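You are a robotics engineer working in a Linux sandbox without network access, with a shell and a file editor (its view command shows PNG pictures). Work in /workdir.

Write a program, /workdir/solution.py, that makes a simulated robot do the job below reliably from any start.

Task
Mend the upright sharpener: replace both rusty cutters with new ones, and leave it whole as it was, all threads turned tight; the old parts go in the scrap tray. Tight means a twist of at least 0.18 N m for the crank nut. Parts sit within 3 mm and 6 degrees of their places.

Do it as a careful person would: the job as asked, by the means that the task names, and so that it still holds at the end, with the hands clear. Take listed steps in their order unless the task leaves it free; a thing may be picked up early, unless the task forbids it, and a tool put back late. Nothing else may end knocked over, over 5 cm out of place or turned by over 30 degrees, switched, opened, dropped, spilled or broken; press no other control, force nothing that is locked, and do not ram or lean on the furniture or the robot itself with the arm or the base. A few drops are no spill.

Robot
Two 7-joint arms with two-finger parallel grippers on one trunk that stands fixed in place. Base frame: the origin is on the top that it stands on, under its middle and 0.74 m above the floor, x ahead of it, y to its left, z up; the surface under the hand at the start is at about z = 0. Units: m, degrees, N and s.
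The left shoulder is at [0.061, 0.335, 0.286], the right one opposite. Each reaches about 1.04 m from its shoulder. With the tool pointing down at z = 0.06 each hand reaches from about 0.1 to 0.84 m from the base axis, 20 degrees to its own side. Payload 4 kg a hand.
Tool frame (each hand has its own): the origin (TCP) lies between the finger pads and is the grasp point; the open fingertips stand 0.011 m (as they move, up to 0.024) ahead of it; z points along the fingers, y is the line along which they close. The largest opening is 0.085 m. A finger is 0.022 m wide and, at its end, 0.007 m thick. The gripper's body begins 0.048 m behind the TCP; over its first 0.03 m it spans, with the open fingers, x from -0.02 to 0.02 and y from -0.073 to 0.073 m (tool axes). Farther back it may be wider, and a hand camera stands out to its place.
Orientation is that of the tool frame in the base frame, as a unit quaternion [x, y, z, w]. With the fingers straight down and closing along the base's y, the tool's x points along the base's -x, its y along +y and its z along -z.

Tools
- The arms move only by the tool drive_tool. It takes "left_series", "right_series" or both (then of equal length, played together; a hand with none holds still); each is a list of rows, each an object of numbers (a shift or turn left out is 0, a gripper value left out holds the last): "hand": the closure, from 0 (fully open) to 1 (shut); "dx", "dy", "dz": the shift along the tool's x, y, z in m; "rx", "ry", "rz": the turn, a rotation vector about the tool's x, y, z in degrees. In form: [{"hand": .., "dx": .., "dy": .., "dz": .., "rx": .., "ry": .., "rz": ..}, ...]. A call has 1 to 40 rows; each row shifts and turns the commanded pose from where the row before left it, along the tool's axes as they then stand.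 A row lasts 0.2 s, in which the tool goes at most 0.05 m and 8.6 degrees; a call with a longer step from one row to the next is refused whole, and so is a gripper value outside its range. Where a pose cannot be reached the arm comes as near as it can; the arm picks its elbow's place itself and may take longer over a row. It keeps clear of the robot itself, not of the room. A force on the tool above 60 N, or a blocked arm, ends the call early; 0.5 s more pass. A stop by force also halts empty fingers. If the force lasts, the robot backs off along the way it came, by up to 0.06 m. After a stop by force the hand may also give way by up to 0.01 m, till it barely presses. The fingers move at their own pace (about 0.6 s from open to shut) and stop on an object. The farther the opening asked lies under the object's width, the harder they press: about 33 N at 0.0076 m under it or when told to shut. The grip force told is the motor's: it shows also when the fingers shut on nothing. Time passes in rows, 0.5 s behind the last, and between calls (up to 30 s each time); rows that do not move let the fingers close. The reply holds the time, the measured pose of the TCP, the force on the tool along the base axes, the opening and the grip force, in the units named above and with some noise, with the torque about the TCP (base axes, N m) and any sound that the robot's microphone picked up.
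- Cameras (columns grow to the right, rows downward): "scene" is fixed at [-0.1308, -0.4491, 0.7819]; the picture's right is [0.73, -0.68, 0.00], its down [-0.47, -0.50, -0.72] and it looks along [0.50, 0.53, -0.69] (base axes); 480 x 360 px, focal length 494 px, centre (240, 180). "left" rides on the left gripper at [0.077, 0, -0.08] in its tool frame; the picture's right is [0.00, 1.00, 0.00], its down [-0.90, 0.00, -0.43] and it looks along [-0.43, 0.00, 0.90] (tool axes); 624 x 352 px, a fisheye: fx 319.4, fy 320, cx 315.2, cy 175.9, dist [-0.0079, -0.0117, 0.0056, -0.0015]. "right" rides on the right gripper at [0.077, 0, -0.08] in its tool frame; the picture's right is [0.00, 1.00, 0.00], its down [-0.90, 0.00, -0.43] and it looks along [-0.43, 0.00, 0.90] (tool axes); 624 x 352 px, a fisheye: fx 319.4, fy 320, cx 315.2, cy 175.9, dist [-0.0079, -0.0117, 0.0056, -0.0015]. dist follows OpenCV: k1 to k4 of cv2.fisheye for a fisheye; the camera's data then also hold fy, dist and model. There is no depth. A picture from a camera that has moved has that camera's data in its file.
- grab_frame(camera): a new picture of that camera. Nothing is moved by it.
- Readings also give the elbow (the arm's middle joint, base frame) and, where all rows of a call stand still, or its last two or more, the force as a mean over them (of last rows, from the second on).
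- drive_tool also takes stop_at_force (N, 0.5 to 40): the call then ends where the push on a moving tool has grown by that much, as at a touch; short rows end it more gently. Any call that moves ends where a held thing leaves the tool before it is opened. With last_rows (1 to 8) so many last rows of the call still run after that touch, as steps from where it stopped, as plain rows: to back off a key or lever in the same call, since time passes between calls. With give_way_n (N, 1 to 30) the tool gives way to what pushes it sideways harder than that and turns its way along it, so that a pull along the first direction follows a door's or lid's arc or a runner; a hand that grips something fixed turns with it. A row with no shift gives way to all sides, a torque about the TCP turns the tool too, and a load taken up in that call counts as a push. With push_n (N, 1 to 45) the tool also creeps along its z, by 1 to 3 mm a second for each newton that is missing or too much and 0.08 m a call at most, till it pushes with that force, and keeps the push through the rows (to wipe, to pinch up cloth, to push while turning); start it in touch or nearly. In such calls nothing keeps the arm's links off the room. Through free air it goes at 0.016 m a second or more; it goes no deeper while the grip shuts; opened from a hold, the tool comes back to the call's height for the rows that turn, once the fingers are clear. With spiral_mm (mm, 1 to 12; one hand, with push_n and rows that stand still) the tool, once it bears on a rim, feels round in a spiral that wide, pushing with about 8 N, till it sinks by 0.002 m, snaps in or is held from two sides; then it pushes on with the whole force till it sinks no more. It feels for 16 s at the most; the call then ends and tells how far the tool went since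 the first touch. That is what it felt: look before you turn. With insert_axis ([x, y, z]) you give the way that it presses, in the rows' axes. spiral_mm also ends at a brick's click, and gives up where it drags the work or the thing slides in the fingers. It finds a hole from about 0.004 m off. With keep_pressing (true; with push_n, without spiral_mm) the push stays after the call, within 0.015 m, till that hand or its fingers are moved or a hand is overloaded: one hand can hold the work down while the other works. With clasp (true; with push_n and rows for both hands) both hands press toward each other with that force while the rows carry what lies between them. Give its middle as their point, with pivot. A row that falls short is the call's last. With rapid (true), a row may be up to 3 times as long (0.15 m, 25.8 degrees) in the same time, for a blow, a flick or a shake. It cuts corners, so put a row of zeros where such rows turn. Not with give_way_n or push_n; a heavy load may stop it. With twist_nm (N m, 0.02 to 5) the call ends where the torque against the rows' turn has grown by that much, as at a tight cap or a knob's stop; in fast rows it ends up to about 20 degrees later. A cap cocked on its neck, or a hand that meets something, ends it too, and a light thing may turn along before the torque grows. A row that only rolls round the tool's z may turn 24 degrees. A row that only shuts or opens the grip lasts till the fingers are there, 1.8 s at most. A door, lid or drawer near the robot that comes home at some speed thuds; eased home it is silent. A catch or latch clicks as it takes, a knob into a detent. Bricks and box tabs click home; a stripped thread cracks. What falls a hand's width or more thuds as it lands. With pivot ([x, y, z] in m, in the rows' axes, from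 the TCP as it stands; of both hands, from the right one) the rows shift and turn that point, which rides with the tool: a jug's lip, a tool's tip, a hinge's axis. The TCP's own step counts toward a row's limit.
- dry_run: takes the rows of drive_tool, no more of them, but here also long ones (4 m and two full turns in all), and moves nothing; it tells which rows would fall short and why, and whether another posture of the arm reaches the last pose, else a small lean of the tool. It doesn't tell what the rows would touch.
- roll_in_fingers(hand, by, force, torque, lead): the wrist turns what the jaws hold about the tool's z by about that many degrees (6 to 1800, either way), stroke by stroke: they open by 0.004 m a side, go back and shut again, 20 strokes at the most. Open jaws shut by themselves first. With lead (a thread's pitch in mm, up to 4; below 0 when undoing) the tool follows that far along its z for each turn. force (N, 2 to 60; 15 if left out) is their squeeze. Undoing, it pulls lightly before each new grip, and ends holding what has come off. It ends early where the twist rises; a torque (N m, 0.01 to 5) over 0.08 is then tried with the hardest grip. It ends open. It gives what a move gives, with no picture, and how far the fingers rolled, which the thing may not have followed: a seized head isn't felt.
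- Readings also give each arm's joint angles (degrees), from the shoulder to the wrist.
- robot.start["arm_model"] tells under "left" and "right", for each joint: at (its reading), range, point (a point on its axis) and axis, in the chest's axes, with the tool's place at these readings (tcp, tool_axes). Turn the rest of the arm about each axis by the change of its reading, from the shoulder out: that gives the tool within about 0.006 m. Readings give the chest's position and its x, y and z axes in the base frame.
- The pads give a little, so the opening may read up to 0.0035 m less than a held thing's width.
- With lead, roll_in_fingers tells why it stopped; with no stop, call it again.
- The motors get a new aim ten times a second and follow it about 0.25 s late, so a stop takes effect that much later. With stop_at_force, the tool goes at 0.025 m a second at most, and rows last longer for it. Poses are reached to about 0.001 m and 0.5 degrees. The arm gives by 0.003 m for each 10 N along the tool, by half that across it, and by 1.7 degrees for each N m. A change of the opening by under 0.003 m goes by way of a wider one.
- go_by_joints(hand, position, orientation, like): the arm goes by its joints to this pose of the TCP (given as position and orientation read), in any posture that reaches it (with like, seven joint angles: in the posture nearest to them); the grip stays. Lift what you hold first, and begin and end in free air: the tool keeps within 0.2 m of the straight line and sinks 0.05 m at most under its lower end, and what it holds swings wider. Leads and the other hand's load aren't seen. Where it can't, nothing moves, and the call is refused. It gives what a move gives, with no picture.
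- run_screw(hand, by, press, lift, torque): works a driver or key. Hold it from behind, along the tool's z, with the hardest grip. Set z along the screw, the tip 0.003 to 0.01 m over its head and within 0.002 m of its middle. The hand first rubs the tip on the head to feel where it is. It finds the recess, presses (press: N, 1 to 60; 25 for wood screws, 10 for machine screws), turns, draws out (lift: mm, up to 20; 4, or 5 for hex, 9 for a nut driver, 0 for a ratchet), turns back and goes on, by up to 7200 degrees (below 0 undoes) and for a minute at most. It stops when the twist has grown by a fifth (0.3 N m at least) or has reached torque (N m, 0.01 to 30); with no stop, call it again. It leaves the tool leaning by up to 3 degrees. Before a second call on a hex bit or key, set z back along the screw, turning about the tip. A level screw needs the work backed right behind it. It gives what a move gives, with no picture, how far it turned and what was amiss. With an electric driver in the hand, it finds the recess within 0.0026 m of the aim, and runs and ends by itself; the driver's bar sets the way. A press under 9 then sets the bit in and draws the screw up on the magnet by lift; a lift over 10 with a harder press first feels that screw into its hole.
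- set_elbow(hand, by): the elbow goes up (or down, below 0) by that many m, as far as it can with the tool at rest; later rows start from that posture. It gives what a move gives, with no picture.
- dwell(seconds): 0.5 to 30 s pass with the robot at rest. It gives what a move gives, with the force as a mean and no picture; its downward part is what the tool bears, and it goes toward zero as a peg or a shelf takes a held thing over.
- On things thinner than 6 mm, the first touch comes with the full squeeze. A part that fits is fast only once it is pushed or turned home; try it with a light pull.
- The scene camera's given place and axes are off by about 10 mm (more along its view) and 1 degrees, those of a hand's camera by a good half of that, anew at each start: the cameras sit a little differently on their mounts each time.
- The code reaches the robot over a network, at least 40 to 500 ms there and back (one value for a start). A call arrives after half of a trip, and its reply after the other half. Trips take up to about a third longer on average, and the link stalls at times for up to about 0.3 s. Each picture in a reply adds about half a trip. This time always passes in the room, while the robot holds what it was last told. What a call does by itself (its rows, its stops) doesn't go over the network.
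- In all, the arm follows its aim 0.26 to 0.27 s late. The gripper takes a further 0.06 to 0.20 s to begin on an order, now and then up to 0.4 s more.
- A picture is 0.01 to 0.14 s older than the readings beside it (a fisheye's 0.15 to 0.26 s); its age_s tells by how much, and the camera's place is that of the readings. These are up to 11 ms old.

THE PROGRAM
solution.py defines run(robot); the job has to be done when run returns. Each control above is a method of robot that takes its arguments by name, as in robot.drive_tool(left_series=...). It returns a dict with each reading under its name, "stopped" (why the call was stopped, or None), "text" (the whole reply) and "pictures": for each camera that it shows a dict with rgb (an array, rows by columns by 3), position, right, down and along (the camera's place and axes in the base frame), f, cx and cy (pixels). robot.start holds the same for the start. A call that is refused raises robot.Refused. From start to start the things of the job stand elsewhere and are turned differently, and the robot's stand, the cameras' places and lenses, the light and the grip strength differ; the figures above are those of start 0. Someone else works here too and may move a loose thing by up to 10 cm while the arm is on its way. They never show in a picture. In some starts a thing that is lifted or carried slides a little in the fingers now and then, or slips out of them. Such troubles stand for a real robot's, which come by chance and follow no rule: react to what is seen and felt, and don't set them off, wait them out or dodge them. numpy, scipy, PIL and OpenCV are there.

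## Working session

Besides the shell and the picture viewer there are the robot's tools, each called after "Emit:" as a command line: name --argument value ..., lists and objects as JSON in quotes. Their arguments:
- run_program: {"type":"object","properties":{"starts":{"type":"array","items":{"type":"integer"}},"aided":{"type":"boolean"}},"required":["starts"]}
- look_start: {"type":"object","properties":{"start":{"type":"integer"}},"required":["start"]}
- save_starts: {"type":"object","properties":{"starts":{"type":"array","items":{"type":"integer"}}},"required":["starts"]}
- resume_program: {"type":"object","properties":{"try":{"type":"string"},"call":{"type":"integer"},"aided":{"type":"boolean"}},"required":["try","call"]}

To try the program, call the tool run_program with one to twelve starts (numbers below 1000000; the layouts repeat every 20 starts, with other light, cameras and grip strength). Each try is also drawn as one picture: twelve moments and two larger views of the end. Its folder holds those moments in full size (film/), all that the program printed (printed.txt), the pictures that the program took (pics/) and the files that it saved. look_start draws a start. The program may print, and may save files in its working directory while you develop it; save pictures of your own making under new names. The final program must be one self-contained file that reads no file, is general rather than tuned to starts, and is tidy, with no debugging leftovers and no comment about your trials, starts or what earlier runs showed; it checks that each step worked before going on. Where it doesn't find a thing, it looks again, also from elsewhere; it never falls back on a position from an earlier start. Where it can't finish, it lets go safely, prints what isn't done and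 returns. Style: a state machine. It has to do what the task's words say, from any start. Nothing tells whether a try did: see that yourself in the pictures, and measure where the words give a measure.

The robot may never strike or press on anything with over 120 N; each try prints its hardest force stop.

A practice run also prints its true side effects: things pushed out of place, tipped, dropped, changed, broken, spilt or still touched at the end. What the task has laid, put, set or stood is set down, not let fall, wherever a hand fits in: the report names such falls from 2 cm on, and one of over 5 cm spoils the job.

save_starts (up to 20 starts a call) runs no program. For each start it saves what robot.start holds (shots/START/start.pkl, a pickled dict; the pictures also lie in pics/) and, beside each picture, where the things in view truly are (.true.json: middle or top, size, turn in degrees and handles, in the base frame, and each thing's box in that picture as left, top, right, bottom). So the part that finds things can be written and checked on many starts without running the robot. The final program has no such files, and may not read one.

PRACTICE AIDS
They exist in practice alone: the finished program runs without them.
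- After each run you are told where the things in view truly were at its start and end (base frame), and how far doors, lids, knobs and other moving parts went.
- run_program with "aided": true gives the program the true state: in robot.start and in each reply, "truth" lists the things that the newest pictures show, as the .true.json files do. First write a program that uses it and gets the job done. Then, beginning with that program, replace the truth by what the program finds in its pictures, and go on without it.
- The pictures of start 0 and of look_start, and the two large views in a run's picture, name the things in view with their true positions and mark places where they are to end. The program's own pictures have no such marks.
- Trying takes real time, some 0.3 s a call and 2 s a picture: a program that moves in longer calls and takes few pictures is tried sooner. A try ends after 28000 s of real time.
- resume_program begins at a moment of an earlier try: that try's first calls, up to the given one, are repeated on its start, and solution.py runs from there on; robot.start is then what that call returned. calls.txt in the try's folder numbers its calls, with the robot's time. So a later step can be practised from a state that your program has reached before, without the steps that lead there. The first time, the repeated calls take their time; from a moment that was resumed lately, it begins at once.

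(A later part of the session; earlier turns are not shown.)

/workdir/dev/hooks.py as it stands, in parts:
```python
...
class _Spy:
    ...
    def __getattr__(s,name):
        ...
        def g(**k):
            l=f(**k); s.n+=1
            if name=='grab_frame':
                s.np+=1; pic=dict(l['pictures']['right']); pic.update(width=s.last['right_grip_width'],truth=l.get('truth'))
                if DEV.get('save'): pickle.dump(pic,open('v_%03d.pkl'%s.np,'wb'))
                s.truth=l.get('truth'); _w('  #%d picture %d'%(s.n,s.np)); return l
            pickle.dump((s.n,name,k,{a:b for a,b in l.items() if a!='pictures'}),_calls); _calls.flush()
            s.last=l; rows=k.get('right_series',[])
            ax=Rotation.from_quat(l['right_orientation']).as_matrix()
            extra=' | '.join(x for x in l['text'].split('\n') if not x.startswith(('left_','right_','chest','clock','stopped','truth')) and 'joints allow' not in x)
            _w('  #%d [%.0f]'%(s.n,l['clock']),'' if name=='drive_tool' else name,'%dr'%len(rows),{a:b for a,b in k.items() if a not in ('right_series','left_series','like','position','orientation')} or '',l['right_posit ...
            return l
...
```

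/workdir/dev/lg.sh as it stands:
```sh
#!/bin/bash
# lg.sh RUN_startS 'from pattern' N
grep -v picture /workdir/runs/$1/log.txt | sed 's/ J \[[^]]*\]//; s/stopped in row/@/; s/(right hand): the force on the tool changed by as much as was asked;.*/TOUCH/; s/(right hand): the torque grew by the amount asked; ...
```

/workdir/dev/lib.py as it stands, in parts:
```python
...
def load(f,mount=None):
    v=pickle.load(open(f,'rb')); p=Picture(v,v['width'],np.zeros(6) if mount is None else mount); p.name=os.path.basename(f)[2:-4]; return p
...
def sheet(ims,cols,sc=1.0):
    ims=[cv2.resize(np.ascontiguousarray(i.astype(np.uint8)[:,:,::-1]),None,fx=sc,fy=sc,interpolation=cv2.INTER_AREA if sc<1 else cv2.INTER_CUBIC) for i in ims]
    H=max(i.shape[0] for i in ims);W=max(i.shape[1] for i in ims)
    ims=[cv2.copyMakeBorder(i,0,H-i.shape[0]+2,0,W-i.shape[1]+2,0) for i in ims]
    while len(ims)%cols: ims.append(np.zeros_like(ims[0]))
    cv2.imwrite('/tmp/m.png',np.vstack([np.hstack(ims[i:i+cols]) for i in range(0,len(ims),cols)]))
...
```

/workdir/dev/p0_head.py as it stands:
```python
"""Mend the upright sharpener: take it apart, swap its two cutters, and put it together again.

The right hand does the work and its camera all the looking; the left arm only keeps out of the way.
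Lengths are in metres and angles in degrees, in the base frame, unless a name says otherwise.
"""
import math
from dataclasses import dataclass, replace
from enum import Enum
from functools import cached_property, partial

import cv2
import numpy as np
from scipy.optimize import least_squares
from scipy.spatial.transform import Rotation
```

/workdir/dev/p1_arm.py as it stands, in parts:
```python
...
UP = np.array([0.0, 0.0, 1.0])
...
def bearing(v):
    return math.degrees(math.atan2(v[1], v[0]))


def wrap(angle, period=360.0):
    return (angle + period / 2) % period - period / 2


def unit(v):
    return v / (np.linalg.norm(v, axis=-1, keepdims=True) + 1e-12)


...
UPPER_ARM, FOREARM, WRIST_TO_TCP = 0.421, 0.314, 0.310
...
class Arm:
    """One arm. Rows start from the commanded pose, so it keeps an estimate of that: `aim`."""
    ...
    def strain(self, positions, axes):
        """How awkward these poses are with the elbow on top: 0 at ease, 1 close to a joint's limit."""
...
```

View /tmp/m.png

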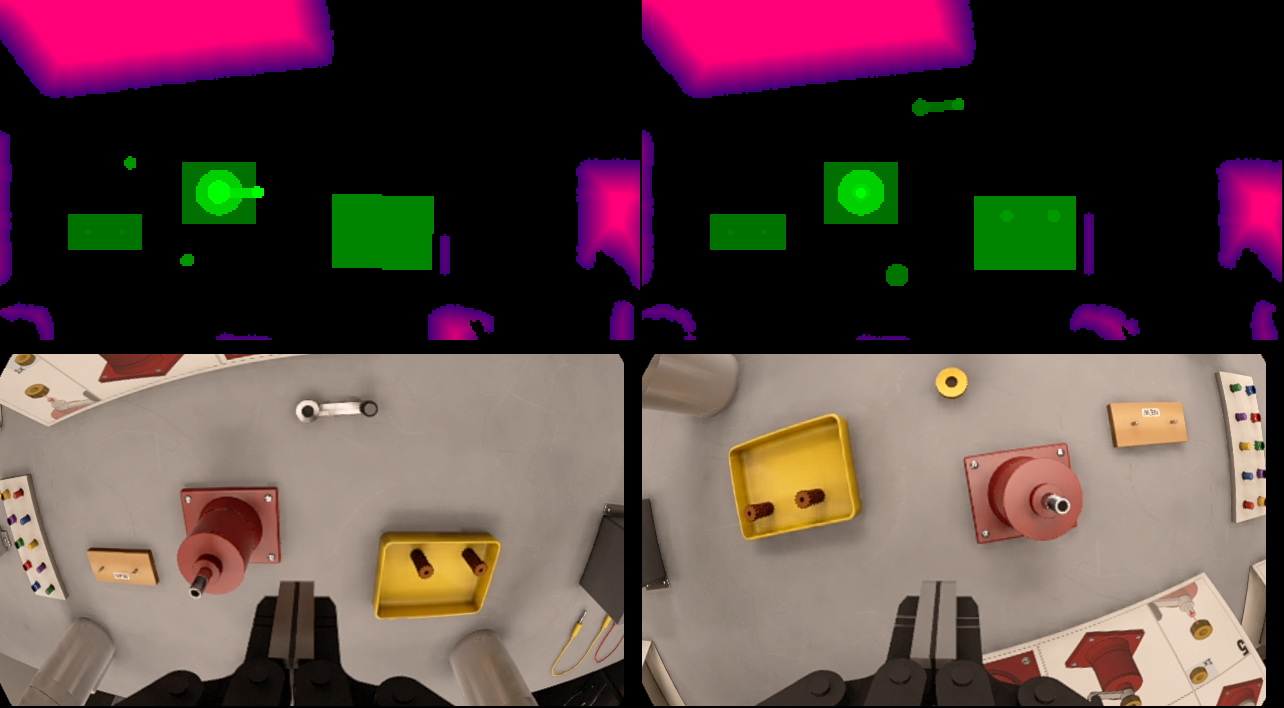

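```bash
cd /workdir/dev && cat > tr.py <<'P'
import pickle,sys
def calls(d):
    f=open('/workdir/runs/%s/calls.pkl'%d,'rb')
    while True:
        try: yield pickle.load(f)
        except EOFError: return
if __name__=='__main__':
    d=sys.argv[1]; names=sys.argv[2:]; seen=set()
    for n,name,k,l in calls(d):
        for t in l.get('truth') or []:
            if t['name'] in names:
                v=(t['name'],tuple(t.get('centre') or t.get('top')),t.get('yaw'),t.get('tilt'))
                if v not in seen: print(n,*v,'hand',l['right_position']); seen.add(v)
P
python3 tr.py 019_start17 leaflet crank | cut -c1-120 | tail -32
```

```text
1 crank (0.33, -0.197, 0.118) -90.0 0 hand [0.4037, -0.4798, 0.3995]
1 leaflet (0.551, -0.298, 0.133) -98.0 0 hand [0.4037, -0.4798, 0.3995]
2 leaflet (0.589, 0.42, 0.133) -90.0 0 hand [0.4036, -0.4798, 0.3996]
50 crank (0.33, -0.198, 0.117) -90.0 2 hand [0.3304, -0.17, 0.1426]
101 crank (0.33, -0.198, 0.151) -90.0 2 hand [0.3297, -0.1679, 0.162]
102 crank (0.33, -0.198, 0.164) -90.0 2 hand [0.33, -0.1674, 0.1755]
103 crank (0.469, -0.002, 0.164) -89.0 2 hand [0.4687, 0.0277, 0.1755]
104 crank (0.468, -0.005, 0.022) -89.0 2 hand [0.4681, 0.0255, 0.0329]
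105 crank (0.468, -0.003, 0.016) -89.0 0 hand [0.468, 0.027, 0.0256]
221 leaflet (0.561, -0.306, 0.133) -100.0 0 hand [0.3287, -0.1524, 0.2007]
257 crank (0.469, -0.003, 0.016) -91.0 0 hand [0.4698, 0.0249, 0.0256]
258 crank (0.469, -0.004, 0.035) -91.0 1 hand [0.4696, 0.0244, 0.0453]
259 crank (0.468, -0.005, 0.165) -91.0 0 hand [0.4684, 0.0233, 0.1757]
260 crank (0.327, -0.197, 0.166) -92.0 1 hand [0.3279, -0.1688, 0.176]
261 crank (0.327, -0.197, 0.16) -92.0 0 hand [0.3283, -0.1686, 0.1703]
262 crank (0.33, -0.197, 0.13) -92.0 1 hand [0.3308, -0.1688, 0.1399]
263 crank (0.329, -0.197, 0.118) -92.0 0 hand [0.3295, -0.1693, 0.1275]
264 crank (0.329, -0.198, 0.116) -92.0 5 hand [0.3295, -0.1692, 0.1275]
332 crank (0.328, -0.198, 0.117) -94.0 3 hand [0.3302, -0.169, 0.1458]
336 crank (0.328, -0.197, 0.118) -94.0 0 hand [0.3299, -0.169, 0.144]
340 crank (0.328, -0.197, 0.117) -94.0 0 hand [0.3298, -0.17, 0.1442]
```

```bash
cd /workdir/dev && python3 - <<'P'
import sys; sys.path.insert(0,'/workdir/dev')
from tr import calls
for n,name,k,l in calls('019_start17'):
    L=[t['centre'] for t in l['truth'] if t['name']=='leaflet' and t['centre'][1]<0]
    if 150<n<224 and L: print(n,L[0][0],end='; ')
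P
echo; ./lg.sh 019_start17 '> fit_cutters' 85 150 | grep -v '^<' | grep -v '1r  \[' | head -60
```

```text
152 0.551; 153 0.551; 155 0.551; 166 0.551; 167 0.551; 168 0.551; 169 0.551; 170 0.551; 171 0.551; 172 0.551; 174 0.551; 221 0.561; 222 0.561; 223 0.561; 
> fit_cutters
> mount new cutter [ 0.3303 -0.1871  0.061 ] y-90
> fetch new cutter [ 0.3303 -0.1871  0.061 ] y-90
> pick new cutter [0.3424 0.0309 0.021 ] y0
> close_in new cutter [0.3424 0.0309 0.021 ] y0
  #155 [365]  3r  [0.2351, -0.1334, 0.1749] y-120.2 p-21.8 F [-0.2, 0.0, 0.4] Tz -0.03 w 0.0342  
  #156 [368]  13r  [0.343, 0.0303, 0.1718] y-29.7 p0.0 F [-0.4, 0.2, 0.1] Tz 0.02 w 0.0342  
  fit new cutter 0.62 [0.3421 0.0302 0.021 ] y0.0 shift [-0.3 -0.7] err [1.  0.2] 120.0 0
  #159 [374]  3r {'saf': 6.0} [0.3415, 0.0298, 0.0901] y-29.7 p0.0 F [0.7, 0.6, 0.3] Tz -0.01 w 0.0342  
  fit new cutter 0.50 [0.3419 0.0294 0.021 ] y0.0 shift [-0.1 -0.8] err [ 0.9 -0.6] 120.0 0
> grasp new cutter [0.3419 0.0294 0.021 ] y0
  #162 [378]  2r {'saf': 4.0} [0.3413, 0.0296, 0.0503] y-29.7 p0.0 F [0.9, 0.3, -0.5] Tz 0.0 w 0.0342  
> hold new cutter [0.3419 0.0294 0.021 ] y0
  load Pose(position=array([-0.0004,  0.0002,  0.0295]), yaw=-30.000000000000014, pitch=0) 0.0178
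  #164 [381]  1r {'saf': 15.0} [0.3426, 0.0302, 0.0715] y-30.3 p0.0 F [0.1, -0.1, 0.1] Tz 0.02 w 0.0178  
> mounting_yaw new cutter [ 0.3303 -0.1871  0.061 ] y-90
  #165 [382]  4r  [0.3424, 0.0302, 0.1992] y-30.3 p0.0 F [1.0, -0.1, -0.6] Tz 0.0 w 0.0178  
  #166 [385]  9r  [0.3306, -0.1866, 0.2003] y-89.8 p-0.2 F [-0.4, 0.3, -0.6] Tz 0.01 w 0.0178  
  #167 [389]  2r {'saf': 6.0} [0.3302, -0.1854, 0.133] y-89.7 p-0.0 F [-0.9, -1.7, 0.3] Tz 0.02 w 0.0178  
> touch
  #168 [390]  1r {'saf': 5.0} [0.332, -0.1853, 0.1315] y-89.8 p0.2 F [-0.3, -1.4, 1.0] Tz -0.04 w 0.0178 @ 1 TOUCH
  #169 [398]  2r {'push_n': 8, 'spiral_mm': 5} [0.3305, -0.1879, 0.0908] y-90.2 p0.3 F [0.6, 0.2, 0.6] Tz -0.01 w 0.0178 @ 2 (right hand): it sank and
> release
  #171 [401]  1r {'saf': 6.0} [0.3299, -0.1878, 0.1299] y-90.1 p0.2 F [-0.7, -0.5, -1.3] Tz -0.04 w 0.0341  
> confirm new cutter [ 0.3303 -0.1871  0.061 ] y-60
  confirm new cutter 0.1 [-0.1  2.3] -60.0
> mount new cutter [ 0.3304 -0.1521  0.061 ] y-90
> fetch new cutter [ 0.3304 -0.1521  0.061 ] y-90
> stand_up new cutter [0.2704 0.0264 0.0087] y10 L
> close_in new cutter [0.2704 0.0264 0.0087] y10 L
  #174 [404]  2r  [0.3309, -0.188, 0.1715] y-90.0 p0.4 F [0.3, -1.0, 0.2] Tz -0.03 w 0.0341  
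  #175 [407]  12r  [0.271, 0.0266, 0.1736] y-170.5 p-0.1 F [0.1, 0.9, 0.3] Tz -0.01 w 0.0341  
  fit new cutter 0.70 [0.269  0.0265 0.0087] y12.1 shift [-1.4  0.2] err [3.  1.5] -74.0 89
  #178 [414]  3r {'saf': 6.0} [0.2685, 0.0247, 0.0647] y-168.0 p-0.2 F [-0.5, 0.0, -0.8] Tz -0.03 w 0.0341  
  fit new cutter 0.57 [0.268  0.0254 0.0087] y18.3 shift [-1.  -1.2] err [2.  0.4] -74.0 89
  slant -1 0.36
  slant 1 0.18
> grasp new cutter [0.268  0.0254 0.0087] y18 L
  #181 [418]  1r {'saf': 4.0} [0.269, 0.0256, 0.0265] y-161.6 p-0.1 F [-0.5, 0.2, -0.4] Tz 0.01 w 0.0341  
> hold new cutter [0.268  0.0254 0.0087] y18 L
  load Pose(position=array([0.0008, 0.    , 0.0181]), yaw=-180, pitch=0) 0.0173
  #183 [421]  1r {'saf': 15.0} [0.2688, 0.0257, 0.0467] y-161.6 p-0.1 F [-0.1, -0.1, -0.2] Tz -0.02 w 0.0173  
> park
> set_down
  #184 [424]  4r  [0.2684, 0.0275, 0.1761] y-161.7 p0.2 F [0.1, 0.0, -0.6] Tz -0.02 w 0.0173  
  #185 [426]  5r  [0.3608, 0.0365, 0.1783] y-190.0 p0.2 F [-0.3, -0.4, -1.7] Tz -0.02 w 0.0173  
> touch
  #186 [432]  4r {'saf': 5.0} [0.3602, 0.0357, 0.0383] y-189.9 p0.2 F [-0.5, -0.8, -0.7] Tz -0.01 w 0.0173  
  #187 [434]  11r {'saf': 3.0} [0.3612, 0.0361, 0.027] y-190.0 p0.2 F [0.5, 0.1, 1.0] Tz -0.02 w 0.0173 @ 7 TOUCH
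> release
  #189 [438]  1r {'saf': 6.0} [0.3608, 0.0361, 0.0653] y-190.1 p-0.2 F [-0.2, -0.4, -0.8] Tz 0.0 w 0.0338  
  fit new cutter 0.59 [0.3639 0.0359 0.0087] y-9.5 shift [ 4.  -0.1] err [ 4.  -1.1] -97.0 89
> stand_up new cutter [0.3639 0.0359 0.0087] y-9 L
> close_in new cutter [0.3639 0.0359 0.0087] y-9 L
  #192 [441]  3r  [0.3624, 0.0387, 0.1728] y-190.0 p0.6 F [-0.1, -0.2, 0.0] Tz 0.04 w 0.0338  
  #193 [442]  2r  [0.3646, 0.0372, 0.1724] y-189.5 p0.5 F [-0.1, 0.7, -0.2] Tz -0.01 w 0.0338  
  fit new cutter 0.66 [0.3618 0.037  0.0087] y-9.5 shift [-2.1  1.1] err [1.8 0. ] -97.0 89
  #196 [449]  3r {'saf': 6.0} [0.3612, 0.0372, 0.0676] y-189.5 p0.5 F [-0.3, -0.1, 1.0] Tz 0.01 w 0.0338  
  fit new cutter 0.61 [0.3641 0.0359 0.0087] y-8.7 shift [ 2.3 -1.1] err [ 4.1 -1.1] -97.0 89
  slant -1 0.47
```

```bash
cd /workdir/dev && awk '/#196 /{f=1} f' ../runs/019_start17/log.txt | grep -v -E '^<|picture' | head -36 | cut -c1-175; python3 - <<'P'
import sys; sys.path.insert(0,'/workdir/dev')
from tr import calls
for n,name,k,l in calls('019_start17'):
    if 198<n<204: print(n,l['right_elbow'])
    if n==174: print([t for t in l['truth'] if t['name']=='leaflet'])
P
```

```text
  #196 [449]  3r {'stop_at_force': 6.0} [0.3612, 0.0372, 0.0676] y-189.5 p0.5 F [-0.3, -0.1, 1.0] Tz 0.01 w 0.0338 J [34, 43, -27, 98, 27, 45, -83]  
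  #197 [450]  1r  [0.3613, 0.0372, 0.0679] y-189.5 p0.6 F [0.2, -0.5, 0.0] Tz 0.0 w 0.0338 J [34, 43, -27, 98, 27, 45, -83]  
  fit new cutter 0.61 [0.3641 0.0359 0.0087] y-8.7 shift [ 2.3 -1.1] err [ 4.1 -1.1] -97.0 89
  slant -1 0.47
  slant 1 0.05
  #199 [452]  3r  [0.3625, 0.0373, 0.1726] y-189.5 p-0.1 F [0.6, 0.5, -0.9] Tz 0.03 w 0.0338 J [29, 34, -34, 91, 21, 61, -78]  
  #200 [458]  25r  [0.381, 0.0335, 0.1718] y-8.8 p55.0 F [0.3, 0.5, -0.4] Tz -0.01 w 0.0341 J [9, 86, -92, 51, 34, 109, 99]  
> grasp new cutter [0.3641 0.0359 0.0087] y-9 L
  #201 [465]  4r {'stop_at_force': 4.0} [0.3792, 0.0343, 0.0245] y-8.9 p54.9 F [0.6, 0.2, 0.5] Tz 0.0 w 0.0341 J [9, 98, -88, 51, 43, 103, 108]  the right forearm leant on som
  #202 [466]  1r  [0.3791, 0.0342, 0.0245] y-8.9 p54.9 F [-0.1, -0.6, -0.9] Tz 0.0 w 0.0177 J [9, 98, -88, 51, 43, 103, 108]  
> hold new cutter [0.3641 0.0359 0.0087] y-9 L
  load Pose(position=array([0.0151, 0.    , 0.0158]), yaw=0, pitch=55.0) 0.0177
  #203 [468]  1r {'stop_at_force': 15.0} [0.3798, 0.0343, 0.0452] y-9.0 p54.9 F [1.1, -0.2, 0.0] Tz 0.01 w 0.0177 J [9, 96, -88, 52, 42, 103, 106]  
> park
> set_down
  #204 [471]  4r  [0.3798, 0.0339, 0.1753] y-8.5 p55.0 F [-0.1, 0.0, -1.3] Tz -0.03 w 0.0177 J [9, 86, -92, 51, 34, 110, 99]  
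  #205 [475]  17r  [0.3254, -0.0326, 0.1865] y-90.0 p-34.9 F [-0.9, -0.1, -0.6] Tz 0.01 w 0.0177 J [34, 52, -52, 79, 41, 104, -1]  
> touch
  #206 [482]  4r {'stop_at_force': 5.0} [0.3251, -0.0326, 0.0437] y-89.9 p-34.8 F [-0.3, -0.6, -0.5] Tz -0.05 w 0.0177 J [36, 64, -47, 84, 48, 90, -7]  
  #207 [483]  10r {'stop_at_force': 3.0} [0.3253, -0.0323, 0.0401] y-89.8 p-35.2 F [-0.4, -0.8, 0.2] Tz -0.01 w 0.0177 J [36, 65, -47, 84, 49, 90, -7] stopped in row 4 (right 
> release
  #208 [484]  1r  [0.3253, -0.0323, 0.0401] y-89.8 p-35.2 F [-0.3, 0.4, 0.1] Tz 0.02 w 0.0335 J [36, 65, -47, 84, 49, 90, -7]  
  #209 [487]  1r {'stop_at_force': 6.0} [0.3262, -0.032, 0.0812] y-89.9 p-35.1 F [-0.3, -0.6, -0.7] Tz 0.03 w 0.034 J [36, 61, -48, 84, 46, 93, -5]  
> pick new cutter [ 0.324 -0.048  0.021] y-90
> close_in new cutter [ 0.324 -0.048  0.021] y-90
  #210 [488]  3r  [0.3274, -0.0304, 0.1718] y-90.0 p-35.1 F [-0.5, -0.2, 0.7] Tz 0.0 w 0.034 J [35, 53, -51, 79, 42, 102, -1]  
  #211 [490]  6r  [0.3223, -0.0485, 0.1703] y-90.2 p0.1 F [-0.2, 0.6, -0.8] Tz 0.02 w 0.0334 J [2, 38, -69, 108, 40, 63, 2]  
  #212 [491]  1r  [0.3225, -0.0486, 0.1701] y-90.3 p0.1 F [0.1, 0.4, -0.4] Tz -0.01 w 0.0334 J [2, 38, -69, 108, 40, 63, 2]  
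  fit new cutter 0.64 [ 0.326  -0.0488  0.021 ] y-90.0 shift [ 2.  -0.9] err [1.  0.2] -107.0 0
  #214 [496]  3r {'stop_at_force': 6.0} [0.3252, -0.0507, 0.0886] y-90.2 p-0.0 F [0.6, -0.3, -1.1] Tz 0.0 w 0.034 J [7, 45, -60, 114, 50, 52, -5]  
  #215 [497]  1r  [0.3256, -0.0506, 0.0891] y-90.3 p0.2 F [-0.7, -0.1, -0.2] Tz -0.02 w 0.034 J [7, 45, -60, 114, 50, 52, -5]  
  fit new cutter 0.71 [ 0.3258 -0.0492  0.021 ] y-90.0 shift [-0.2 -0.4] err [ 0.8 -0.2] -107.0 0
> grasp new cutter [ 0.3258 -0.0492  0.021 ] y-90
  #217 [500]  1r {'stop_at_force': 4.0} [0.3276, -0.0499, 0.0501] y-89.7 p0.2 F [-0.7, -0.6, 0.5] Tz -0.02 w 0.034 J [10, 48, -54, 116, 56, 47, -9]  
  #218 [501]  1r  [0.3276, -0.0499, 0.05] y-89.8 p0.3 F [0.1, 0.1, -0.2] Tz -0.03 w 0.0182 J [10, 48, -54, 116, 56, 47, -9]  
> hold new cutter [ 0.3258 -0.0492  0.021 ] y-90
[{'name': 'leaflet', 'centre': [0.551, -0.298, 0.133], 'size': [0.42, 0.193, 0.265], 'yaw': -98.0, 'tilt': 0, 'foot_top_z': [0.0, 0.265]}, {'name': 'leaflet', 'centre': [0.589, 0.42, 0.133], 'size': [0.42, 0.193, 0.265], 'yaw': -90.0, 'tilt': 0, 'foot_top_z': [0.0, 0.265]}]
199 [0.2704, -0.2192, 0.6349]
200 [0.4786, -0.2775, 0.3239]
201 [0.4746, -0.2791, 0.2342]
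202 [0.4746, -0.2791, 0.2342]
203 [0.4757, -0.2798, 0.2451]
```

```bash
cd /workdir/dev && grep -h -o "the right [a-z ]* lea.*" ../runs/01[6-9]*/log.txt | sort | uniq -c; cat ../runs/01[6-9]*/log.txt | grep '^  #' | sed 's/.*J \[[^]]*\]//' | sed 's/[0-9.-]\+/N/g' | sort | uniq -c | sort -rn | cut -c1-330 | head -20; python3 - <<'P'
import pickle
s=pickle.load(open('/workdir/shots/0/start.pkl','rb'))
import json; print(json.dumps(s['arm_model']['right'],default=lambda a:a.tolist()))
P
```

```text
      3 the right forearm leant on something, up to 11 N
      1 the right forearm leant on something, up to 4 N
   4547   
    783   #N picture N
    184  stopped in row N (right hand): the force on the tool changed by as much as was asked; the commanded pose now l 
     34  stopped in row N (right hand): the force on the tool changed by as much as was asked; the commanded pose now  
     31  stopped in row N (right hand): it sank and bears again, or is held from two sides; the commanded pose is now t the right tool went since the first touch: [N, N, N]
     21  stopped in row N (right hand): the torque grew by the amount asked; the commanded pose is now the measured one 
     18  stopped in row N (right hand): the torque grew by the amount asked; the commanded pose is now the measured on 
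      7   the right tool went since the first touch: [N, N, N]
      4   the right forearm leant on something, up to N N
{"at": [-49.33, 21.06, -87.7, 90.03, 21.06, 89.06, 141.41], "range": [[-175.0, 175.0], [-126.0, 126.0], [-175.0, 175.0], [2.0, 145.0], [-175.0, 175.0], [-117.0, 117.0], [-175.0, 175.0]], "point": [[0.06, -0.33, -0.1283], [0.0559, -0.3335, 0.0], [0.1003, -0.395, 0.1964], [0.1459, -0.4476, 0.395], [0.3053, -0.3131, 0.3942], [0.388, -0.247, 0.3926], [0.3882, -0.2468, 0.2252]], "axis": [[0.0, 0.0, 1.0], [0.7585, 0.6517, 0.0], [-0.2341, 0.2725, -0.9332], [-0.5772, 0.7334, 0.359], [-0.7822, -0.6229, 0.0148], [-0.6229, 0.7823, -0.0003], [-0.0015, -0.0008, 1.0]], "slides": [false, false, false, false, false, false, false], "tcp": [0.3884, -0.2466, 0.0831], "tool_axes": [[-1.0, 0.001, -0.0015], [0.001, 1.0, 0.0008], [0.0015, 0.0008, -1.0]]}
```

```bash
cd /workdir/dev && cat > /tmp/e1.py <<'P'
exec(open('/workdir/dev/lib.py').read())
sys.path.insert(0,'/workdir/dev')
from tr import calls
import matplotlib; matplotlib.use('Agg'); import matplotlib.pyplot as plt
st=pickle.load(open('/workdir/shots/0/start.pkl','rb'))
class R: start=st
arm=Arm(R,'right')
rows=[]
for d in sorted(glob.glob('/workdir/runs/019_*')):
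    for n,name,k,l in calls(os.path.basename(d)):
        if n<6: continue
        ax=Rotation.from_quat(l['right_orientation']).as_matrix(); p=np.array(l['right_position']); e=np.array(l['right_elbow'])
        w=p-WRIST_TO_TCP*ax[:,2]-arm.shoulder; u=unit(w); top=unit(UP-u[2]*u); side=np.cross(u,top)
        sw=math.degrees(math.atan2((e-arm.shoulder)@side,(e-arm.shoulder)@top))
        rel=wrap(bearing(ax[:,1])-90-bearing(w)+180)
        rows.append([int(d.split('start')[1]),n,sw,rel,math.degrees(math.asin(ax[2,0])),np.linalg.norm(w),e[2],arm.strain(p,ax),*l['right_joint angles'],*e])
A=np.array(rows); np.save('/tmp/A.npy',A)
f,a=plt.subplots(1,3,figsize=(15,5))
a[0].scatter(A[:,3],A[:,2],c=A[:,4],s=5,cmap='jet'); a[0].set_xlabel('rel yaw'); a[0].set_ylabel('swivel')
a[1].scatter(A[:,13],A[:,6],c=A[:,4],s=5,cmap='jet'); a[1].set_xlabel('j6'); a[1].set_ylabel('elbow z')
a[2].scatter(A[:,15],A[:,17],c=A[:,16],s=5,cmap='jet'); a[2].set_xlabel('elbow x'); a[2].set_ylabel('elbow z')
plt.tight_layout(); plt.savefig('/tmp/m.png',dpi=75)
P
python3 /tmp/e1.py
```

```text
Traceback (most recent call last):
  File "/tmp/e1.py", line 4, in <module>
    import matplotlib; matplotlib.use('Agg'); import matplotlib.pyplot as plt
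    ^^^^^^^^^^^^^^^^^
ModuleNotFoundError: No module named 'matplotlib'
```

```bash
cd /workdir/dev && grep -n "leant" ../runs/01[6-9]*/log.txt | sed 's/.*runs.//' | cut -c1-200; cat >> lib.py <<'P'
def plot(x,y,c=None,size=(420,380),label=''):
    x,y=np.asarray(x,float),np.asarray(y,float); W,H=size; im=np.full((H,W,3),255,np.uint8)
    c=np.zeros(len(x)) if c is None else np.asarray(c,float); col=cv2.applyColorMap((255*(c-c.min())/(np.ptp(c)+1e-9)).astype(np.uint8)[:,None],cv2.COLORMAP_JET)[:,0,::-1]
    u=lambda v:45+(W-55)*(v-x.min())/(np.ptp(x)+1e-9); w=lambda v:H-22-(H-45)*(v-y.min())/(np.ptp(y)+1e-9)
    for t in np.linspace(0,1,6):
        a,b=x.min()+t*np.ptp(x),y.min()+t*np.ptp(y)
        cv2.line(im,(int(u(a)),20),(int(u(a)),H-20),(225,)*3); cv2.line(im,(45,int(w(b))),(W-8,int(w(b))),(225,)*3)
        cv2.putText(im,'%.3g'%a,(int(u(a))-18,H-6),0,.38,(0,0,0)); cv2.putText(im,'%.3g'%b,(1,int(w(b))+4),0,.38,(0,0,0))
    for a,b,k in zip(x,y,col): cv2.circle(im,(int(u(a)),int(w(b))),1,tuple(map(int,k)),-1)
    cv2.putText(im,label+' c %.3g..%.3g'%(c.min(),c.max()),(48,13),0,.42,(0,0,0)); return im
P
sed -i '/matplotlib/d; /^f,a=/,$d' /tmp/e1.py; cat >> /tmp/e1.py <<'P'
sheet([plot(A[:,3],A[:,2],A[:,4],label='swivel vs rel yaw, pitch'),plot(A[:,13],A[:,6],A[:,4],label='elbow z vs j6, pitch'),plot(A[:,15],A[:,17],A[:,16],label='elbow z vs x, y')],3)
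P
python3 /tmp/e1.py
```

```text
019_start17/log.txt:324:  #201 [465]  4r {'stop_at_force': 4.0} [0.3792, 0.0343, 0.0245] y-8.9 p54.9 F [0.6, 0.2, 0.5] Tz 0.0 w 0.0341 J [9, 98, -88, 51, 43, 103, 108]  the right forearm leant on some
019_start6/log.txt:78:  #56 [114]  14r  [0.278, -0.0188, 0.1452] y-260.3 p0.0 F [-0.7, 0.1, -0.8] Tz -0.03 w 0.0464 J [106, 59, 97, 115, -59, 83, -72]  the right forearm leant on something, up to 11 N
019_start6/log.txt:82:  #60 [124]  14r  [0.2778, -0.0188, 0.1458] y-260.4 p-0.1 F [-0.2, -0.6, 0.8] Tz -0.01 w 0.0463 J [106, 59, 97, 115, -59, 83, -72]  the right forearm leant on something, up to 11
019_start6/log.txt:86:  #64 [136]  14r  [0.2781, -0.019, 0.1471] y-260.5 p0.2 F [0.3, 1.0, 0.0] Tz -0.02 w 0.0465 J [107, 59, 97, 115, -59, 83, -72]  the right forearm leant on something, up to 11 N
```

View /tmp/m.png

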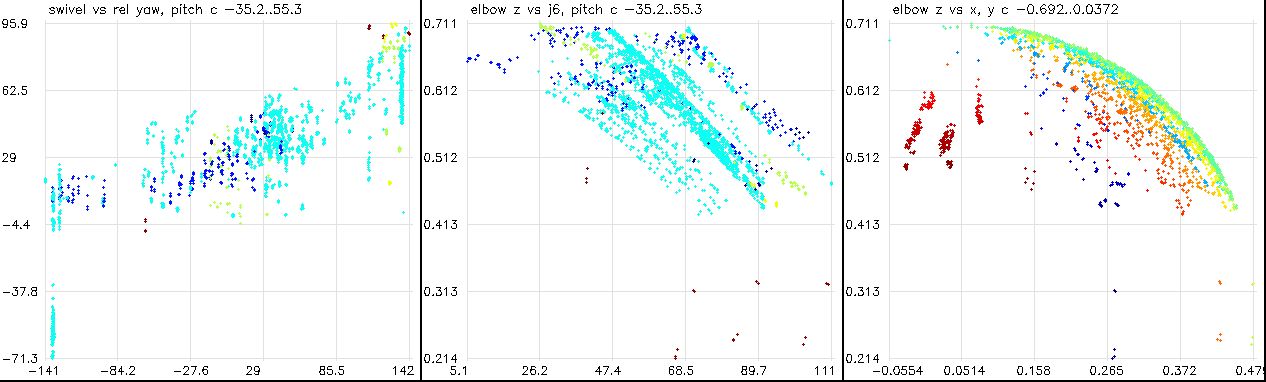

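```bash
cd /workdir/dev && python3 - <<'P'
import numpy as np
np.set_printoptions(precision=2,suppress=True,linewidth=200)
A=np.load('/tmp/A.npy')
for s in np.unique(A[:,0]):
    B=A[(A[:,0]==s)&(A[:,3]<-125)]; C=A[(A[:,0]==s)&(A[:,3]>130)&(abs(A[:,4])<5)]
    print(int(s),'span %.2f'%np.median(B[:,5]),'swivel',B[::max(1,len(B)//9),2].round().astype(int),'J',B[B[:,2].argmin(),8:15].round().astype(int),'| +end',C[:,2].min().round(),C[:,2].max().round(),C[C[:,2].argmax(),8:15].round().astype(int),C[C[:,2].argmax(),15:])
print(A[(A[:,0]==6)&(A[:,1]>44)&(A[:,1]<60)][:,[1,2,3,8,9,10,11,12,13,14,15,16,17]])
P
```

```text
2 span 0.49 swivel [ -6 -56 -62 -59  13   8  11   8 -51 -60] J [ 98  56  86 101 -57  80 -83] | +end 56.0 80.0 [ -57   55 -112  104   50  100   72] [ 0.23 -0.63  0.53]
3 span 0.42 swivel [ -2 -71 -70 -70  18  17   4 -57 -58   8] J [ 96  59  98 115 -59  83 -71] | +end 57.0 82.0 [  -3   68 -100  111   66   91   69] [ 0.45 -0.36  0.45]
5 span 0.46 swivel [ -3  -5 -60 -59 -57 -57  14  14  17  20] J [107  53  87 107 -55  77 -81] | +end 49.0 94.0 [ -52   64 -116   95   60  111   75] [ 0.28 -0.64  0.47]
6 span 0.42 swivel [ -1 -71 -71 -70 -65  18   8 -61 -61  20] J [106  59  97 114 -59  83 -72] | +end 58.0 84.0 [   8   69 -100  112   68   90   68] [ 0.45 -0.29  0.44]
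7 span 0.39 swivel [  1  -3 -61 -61 -61 -61   9 -52 -57 -58  18] J [106  50  95 121 -53  74 -72] | +end 54.0 85.0 [   2   69 -103  118   66   91   64] [ 0.45 -0.33  0.44]
8 span 0.36 swivel [  1  -5 -52 -53 -56 -57   3   8 -42 -51 -57] J [ 89  46  96 126 -49  70 -73] | +end 47.0 79.0 [ -20   64 -102  122   61   86   63] [ 0.41 -0.47  0.48]
9 span 0.39 swivel [  1 -59 -59 -59 -59   4  10 -68 -52  13] J [105  56 100 122 -56  79 -68] | +end 1.0 83.0 [   1   67 -103  118   64   90   64] [ 0.44 -0.34  0.45]
10 span 0.52 swivel [ -7 -52 -57 -52   8  -2   7  13 -57  25] J [ 97  54  78  93 -54  79 -89] | +end 49.0 81.0 [ -56   56 -113  103   51  101   72] [ 0.24 -0.62  0.53]
14 span 0.45 swivel [ -3  -4 -61 -61 -60 -58   8 -55 -58 -56  22] J [ 98  55  90 109 -57  79 -78] | +end 56.0 83.0 [  4  70 -98 106  68  91  73] [ 0.45 -0.31  0.44]
15 span 0.45 swivel [ -4  -5 -63 -57 -58 -62 -64 -57  14  16  19] J [ 98  55  89 109 -57  78 -78] | +end 1.0 93.0 [ -52   64 -116   95   60  111   75] [ 0.28 -0.64  0.47]
16 span 0.35 swivel [  2 -51 -54 -53 -53   4  10 -47 -50] J [104  44  94 127 -48  66 -74] | +end 46.0 84.0 [  -7   67 -106  123   62   89   60] [ 0.44 -0.39  0.46]
17 span 0.36 swivel [  2 -59 -58 -58 -57   5  10  10 -51 -55] J [ 89  47  96 126 -51  70 -72] | +end 46.0 80.0 [ -20   65 -103  122   62   87   63] [ 0.41 -0.47  0.47]
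[[  45.     14.71   35.51   30.8    22.2   -31.3   109.2    14.3    52.5    20.9     0.2    -0.26    0.68]
 [  46.     -2.54 -135.12   61.2    19.4     8.6   111.     -3.6    49.7  -131.4     0.13   -0.21    0.68]
 [  47.     -2.47 -134.97   60.7    22.3     8.2   113.5    -4.3    44.4  -130.5     0.14   -0.19    0.67]
 [  48.     -2.42 -134.98   60.7    22.2     8.2   113.5    -4.4    44.5  -130.4     0.14   -0.19    0.67]
 [  49.     70.03  135.15    7.2    60.2   -90.9   111.8    62.1    80.2    73.      0.42   -0.3     0.5 ]
 [  50.     69.83  135.13    7.2    60.3   -90.9   111.5    61.8    80.3    73.1     0.42   -0.3     0.5 ]
 [  51.    -71.29 -135.23  106.2    59.3    97.1   114.5   -59.1    83.3   -72.     -0.03    0.02    0.49]
 [  52.    -70.76 -135.34  106.3    59.3    97.    114.8   -59.2    83.1   -72.     -0.03    0.02    0.5 ]
 [  53.    -70.54 -135.31  106.3    59.3    97.1   114.7   -59.2    83.    -72.     -0.03    0.02    0.5 ]
 [  54.     69.88  134.9     7.1    59.8   -90.9   111.7    61.9    80.1    73.      0.42   -0.3     0.5 ]
 [  55.     69.24  134.95    7.1    59.7   -90.8   111.7    61.9    80.     73.1     0.42   -0.3     0.5 ]
 [  56.    -70.79 -135.26  106.5    59.     97.3   114.7   -59.     83.2   -72.     -0.03    0.02    0.5 ]
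 [  57.    -70.62 -135.04  106.3    58.9    97.2   114.6   -58.9    83.1   -71.9    -0.03    0.02    0.5 ]
 [  58.     69.22  134.98    7.     59.6   -91.2   111.5    61.7    80.3    73.2     0.42   -0.3     0.51]
 [  59.     69.58  134.87    7.4    59.8   -91.    111.4    61.3    80.4    73.2     0.42   -0.3     0.5 ]]
```

```bash
cd /workdir/dev && python3 - <<'P'
import sys,glob,os; sys.path.insert(0,'/workdir/dev')
from tr import calls
for d in sorted(glob.glob('/workdir/runs/019_*')):
    seq=[]
    for n,name,k,l in calls(os.path.basename(d)):
        for t in l.get('truth') or []:
            if t['name']=='crank' and n>230 and 0.11<t['centre'][2]<0.12:
                v=(t['yaw'],t['tilt'])
                if not seq or seq[-1]!=v: seq.append(v)
    print(d[-7:],seq)
P
grep -h slant ../runs/01[6-9]*/log.txt | awk '{printf "%s ", $3; if($2==1) printf "| "}'; echo; cat /tmp/t2.py; mkdir -p old && cp p*.py hooks.py old/
```

```text
start10 [(-89.0, 5), (-90.0, 3), (-90.0, 1), (-90.0, 0), (-91.0, 0)]
start14 [(-90.0, 0), (-90.0, 5), (-91.0, 3), (-91.0, 1), (-91.0, 0), (-92.0, 0)]
start15 []
start16 [(-88.0, 5), (-88.0, 3), (-89.0, 3), (-89.0, 0)]
start17 [(-92.0, 0), (-92.0, 5), (-94.0, 3), (-94.0, 0)]
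_start2 [(-89.0, 0), (-89.0, 5), (-90.0, 3), (-90.0, 1), (-90.0, 0), (-91.0, 0)]
_start3 [(-87.0, 5), (-88.0, 3), (-88.0, 0)]
_start5 []
_start6 [(-89.0, 5), (-90.0, 3), (-90.0, 1), (-90.0, 0), (-91.0, 0)]
_start7 [(-88.0, 5), (-88.0, 3), (-89.0, 1), (-89.0, 0)]
_start8 [(-88.0, 5), (-89.0, 3), (-89.0, 1), (-89.0, 0)]
_start9 [(-89.0, 0), (-89.0, 5), (-89.0, 3), (-89.0, 0), (-90.0, 0)]
0.04 0.41 | 0.26 0.02 | 0.41 -0.03 | 0.35 0.0 | 0.36 0.18 | 0.47 0.05 | 0.22 0.54 | 0.35 -0.17 | -0.03 0.29 | 0.35 -0.12 | 
exec(open('/workdir/dev/lib.py').read())
M=pickle.load(open('mounts.pkl','rb'))
ims=[];CONVINCING=0.1
for d in SETS:
    m=M[d][0]; S=loadset(d,'s*',m); C=loadset(d,'c*',m); P=S+C
    st=Thing(STAND,M[d][1],turn('z',-90)); things=[st]+[Thing(k,st.middle+k.seat*UP,st.axes) for k in (BELL,CRANK,NUT)]
    t0=time.time(); print(d[-7:],end=' ')
    for kind,n in ((TRAY,1),(BOARD,1),(NEW_CUTTER,2)):
        area=WORK_AREA&(heights_of([t for t in things if t.kind in (STAND,TRAY)])==0)
        F=search(kind,n+1,P,things); T=truths(d,kind.name)
        print(kind.name[:9],[('%.2f'%f.score,'%.1f'%(1000*min([flat_distance(f.middle,t['centre']) for t in T] or [9])),'U%.0f'%(f.middle[2]*1000) if f.upright else 'L') for f in F],end=' ')
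        things+=F[:n]
    t1=time.time(); H=np.maximum(clutter(P,things),heights_of(things)); R=Room(H); print('%.1f %.1f'%(t1-t0,time.time()-t1))
    im=cv2.applyColorMap((np.sqrt(H/0.27)*255).astype(np.uint8),cv2.COLORMAP_VIRIDIS)[::-1,::-1,::-1]; ims.append(im)
sheet(ims,3,1.1)
```

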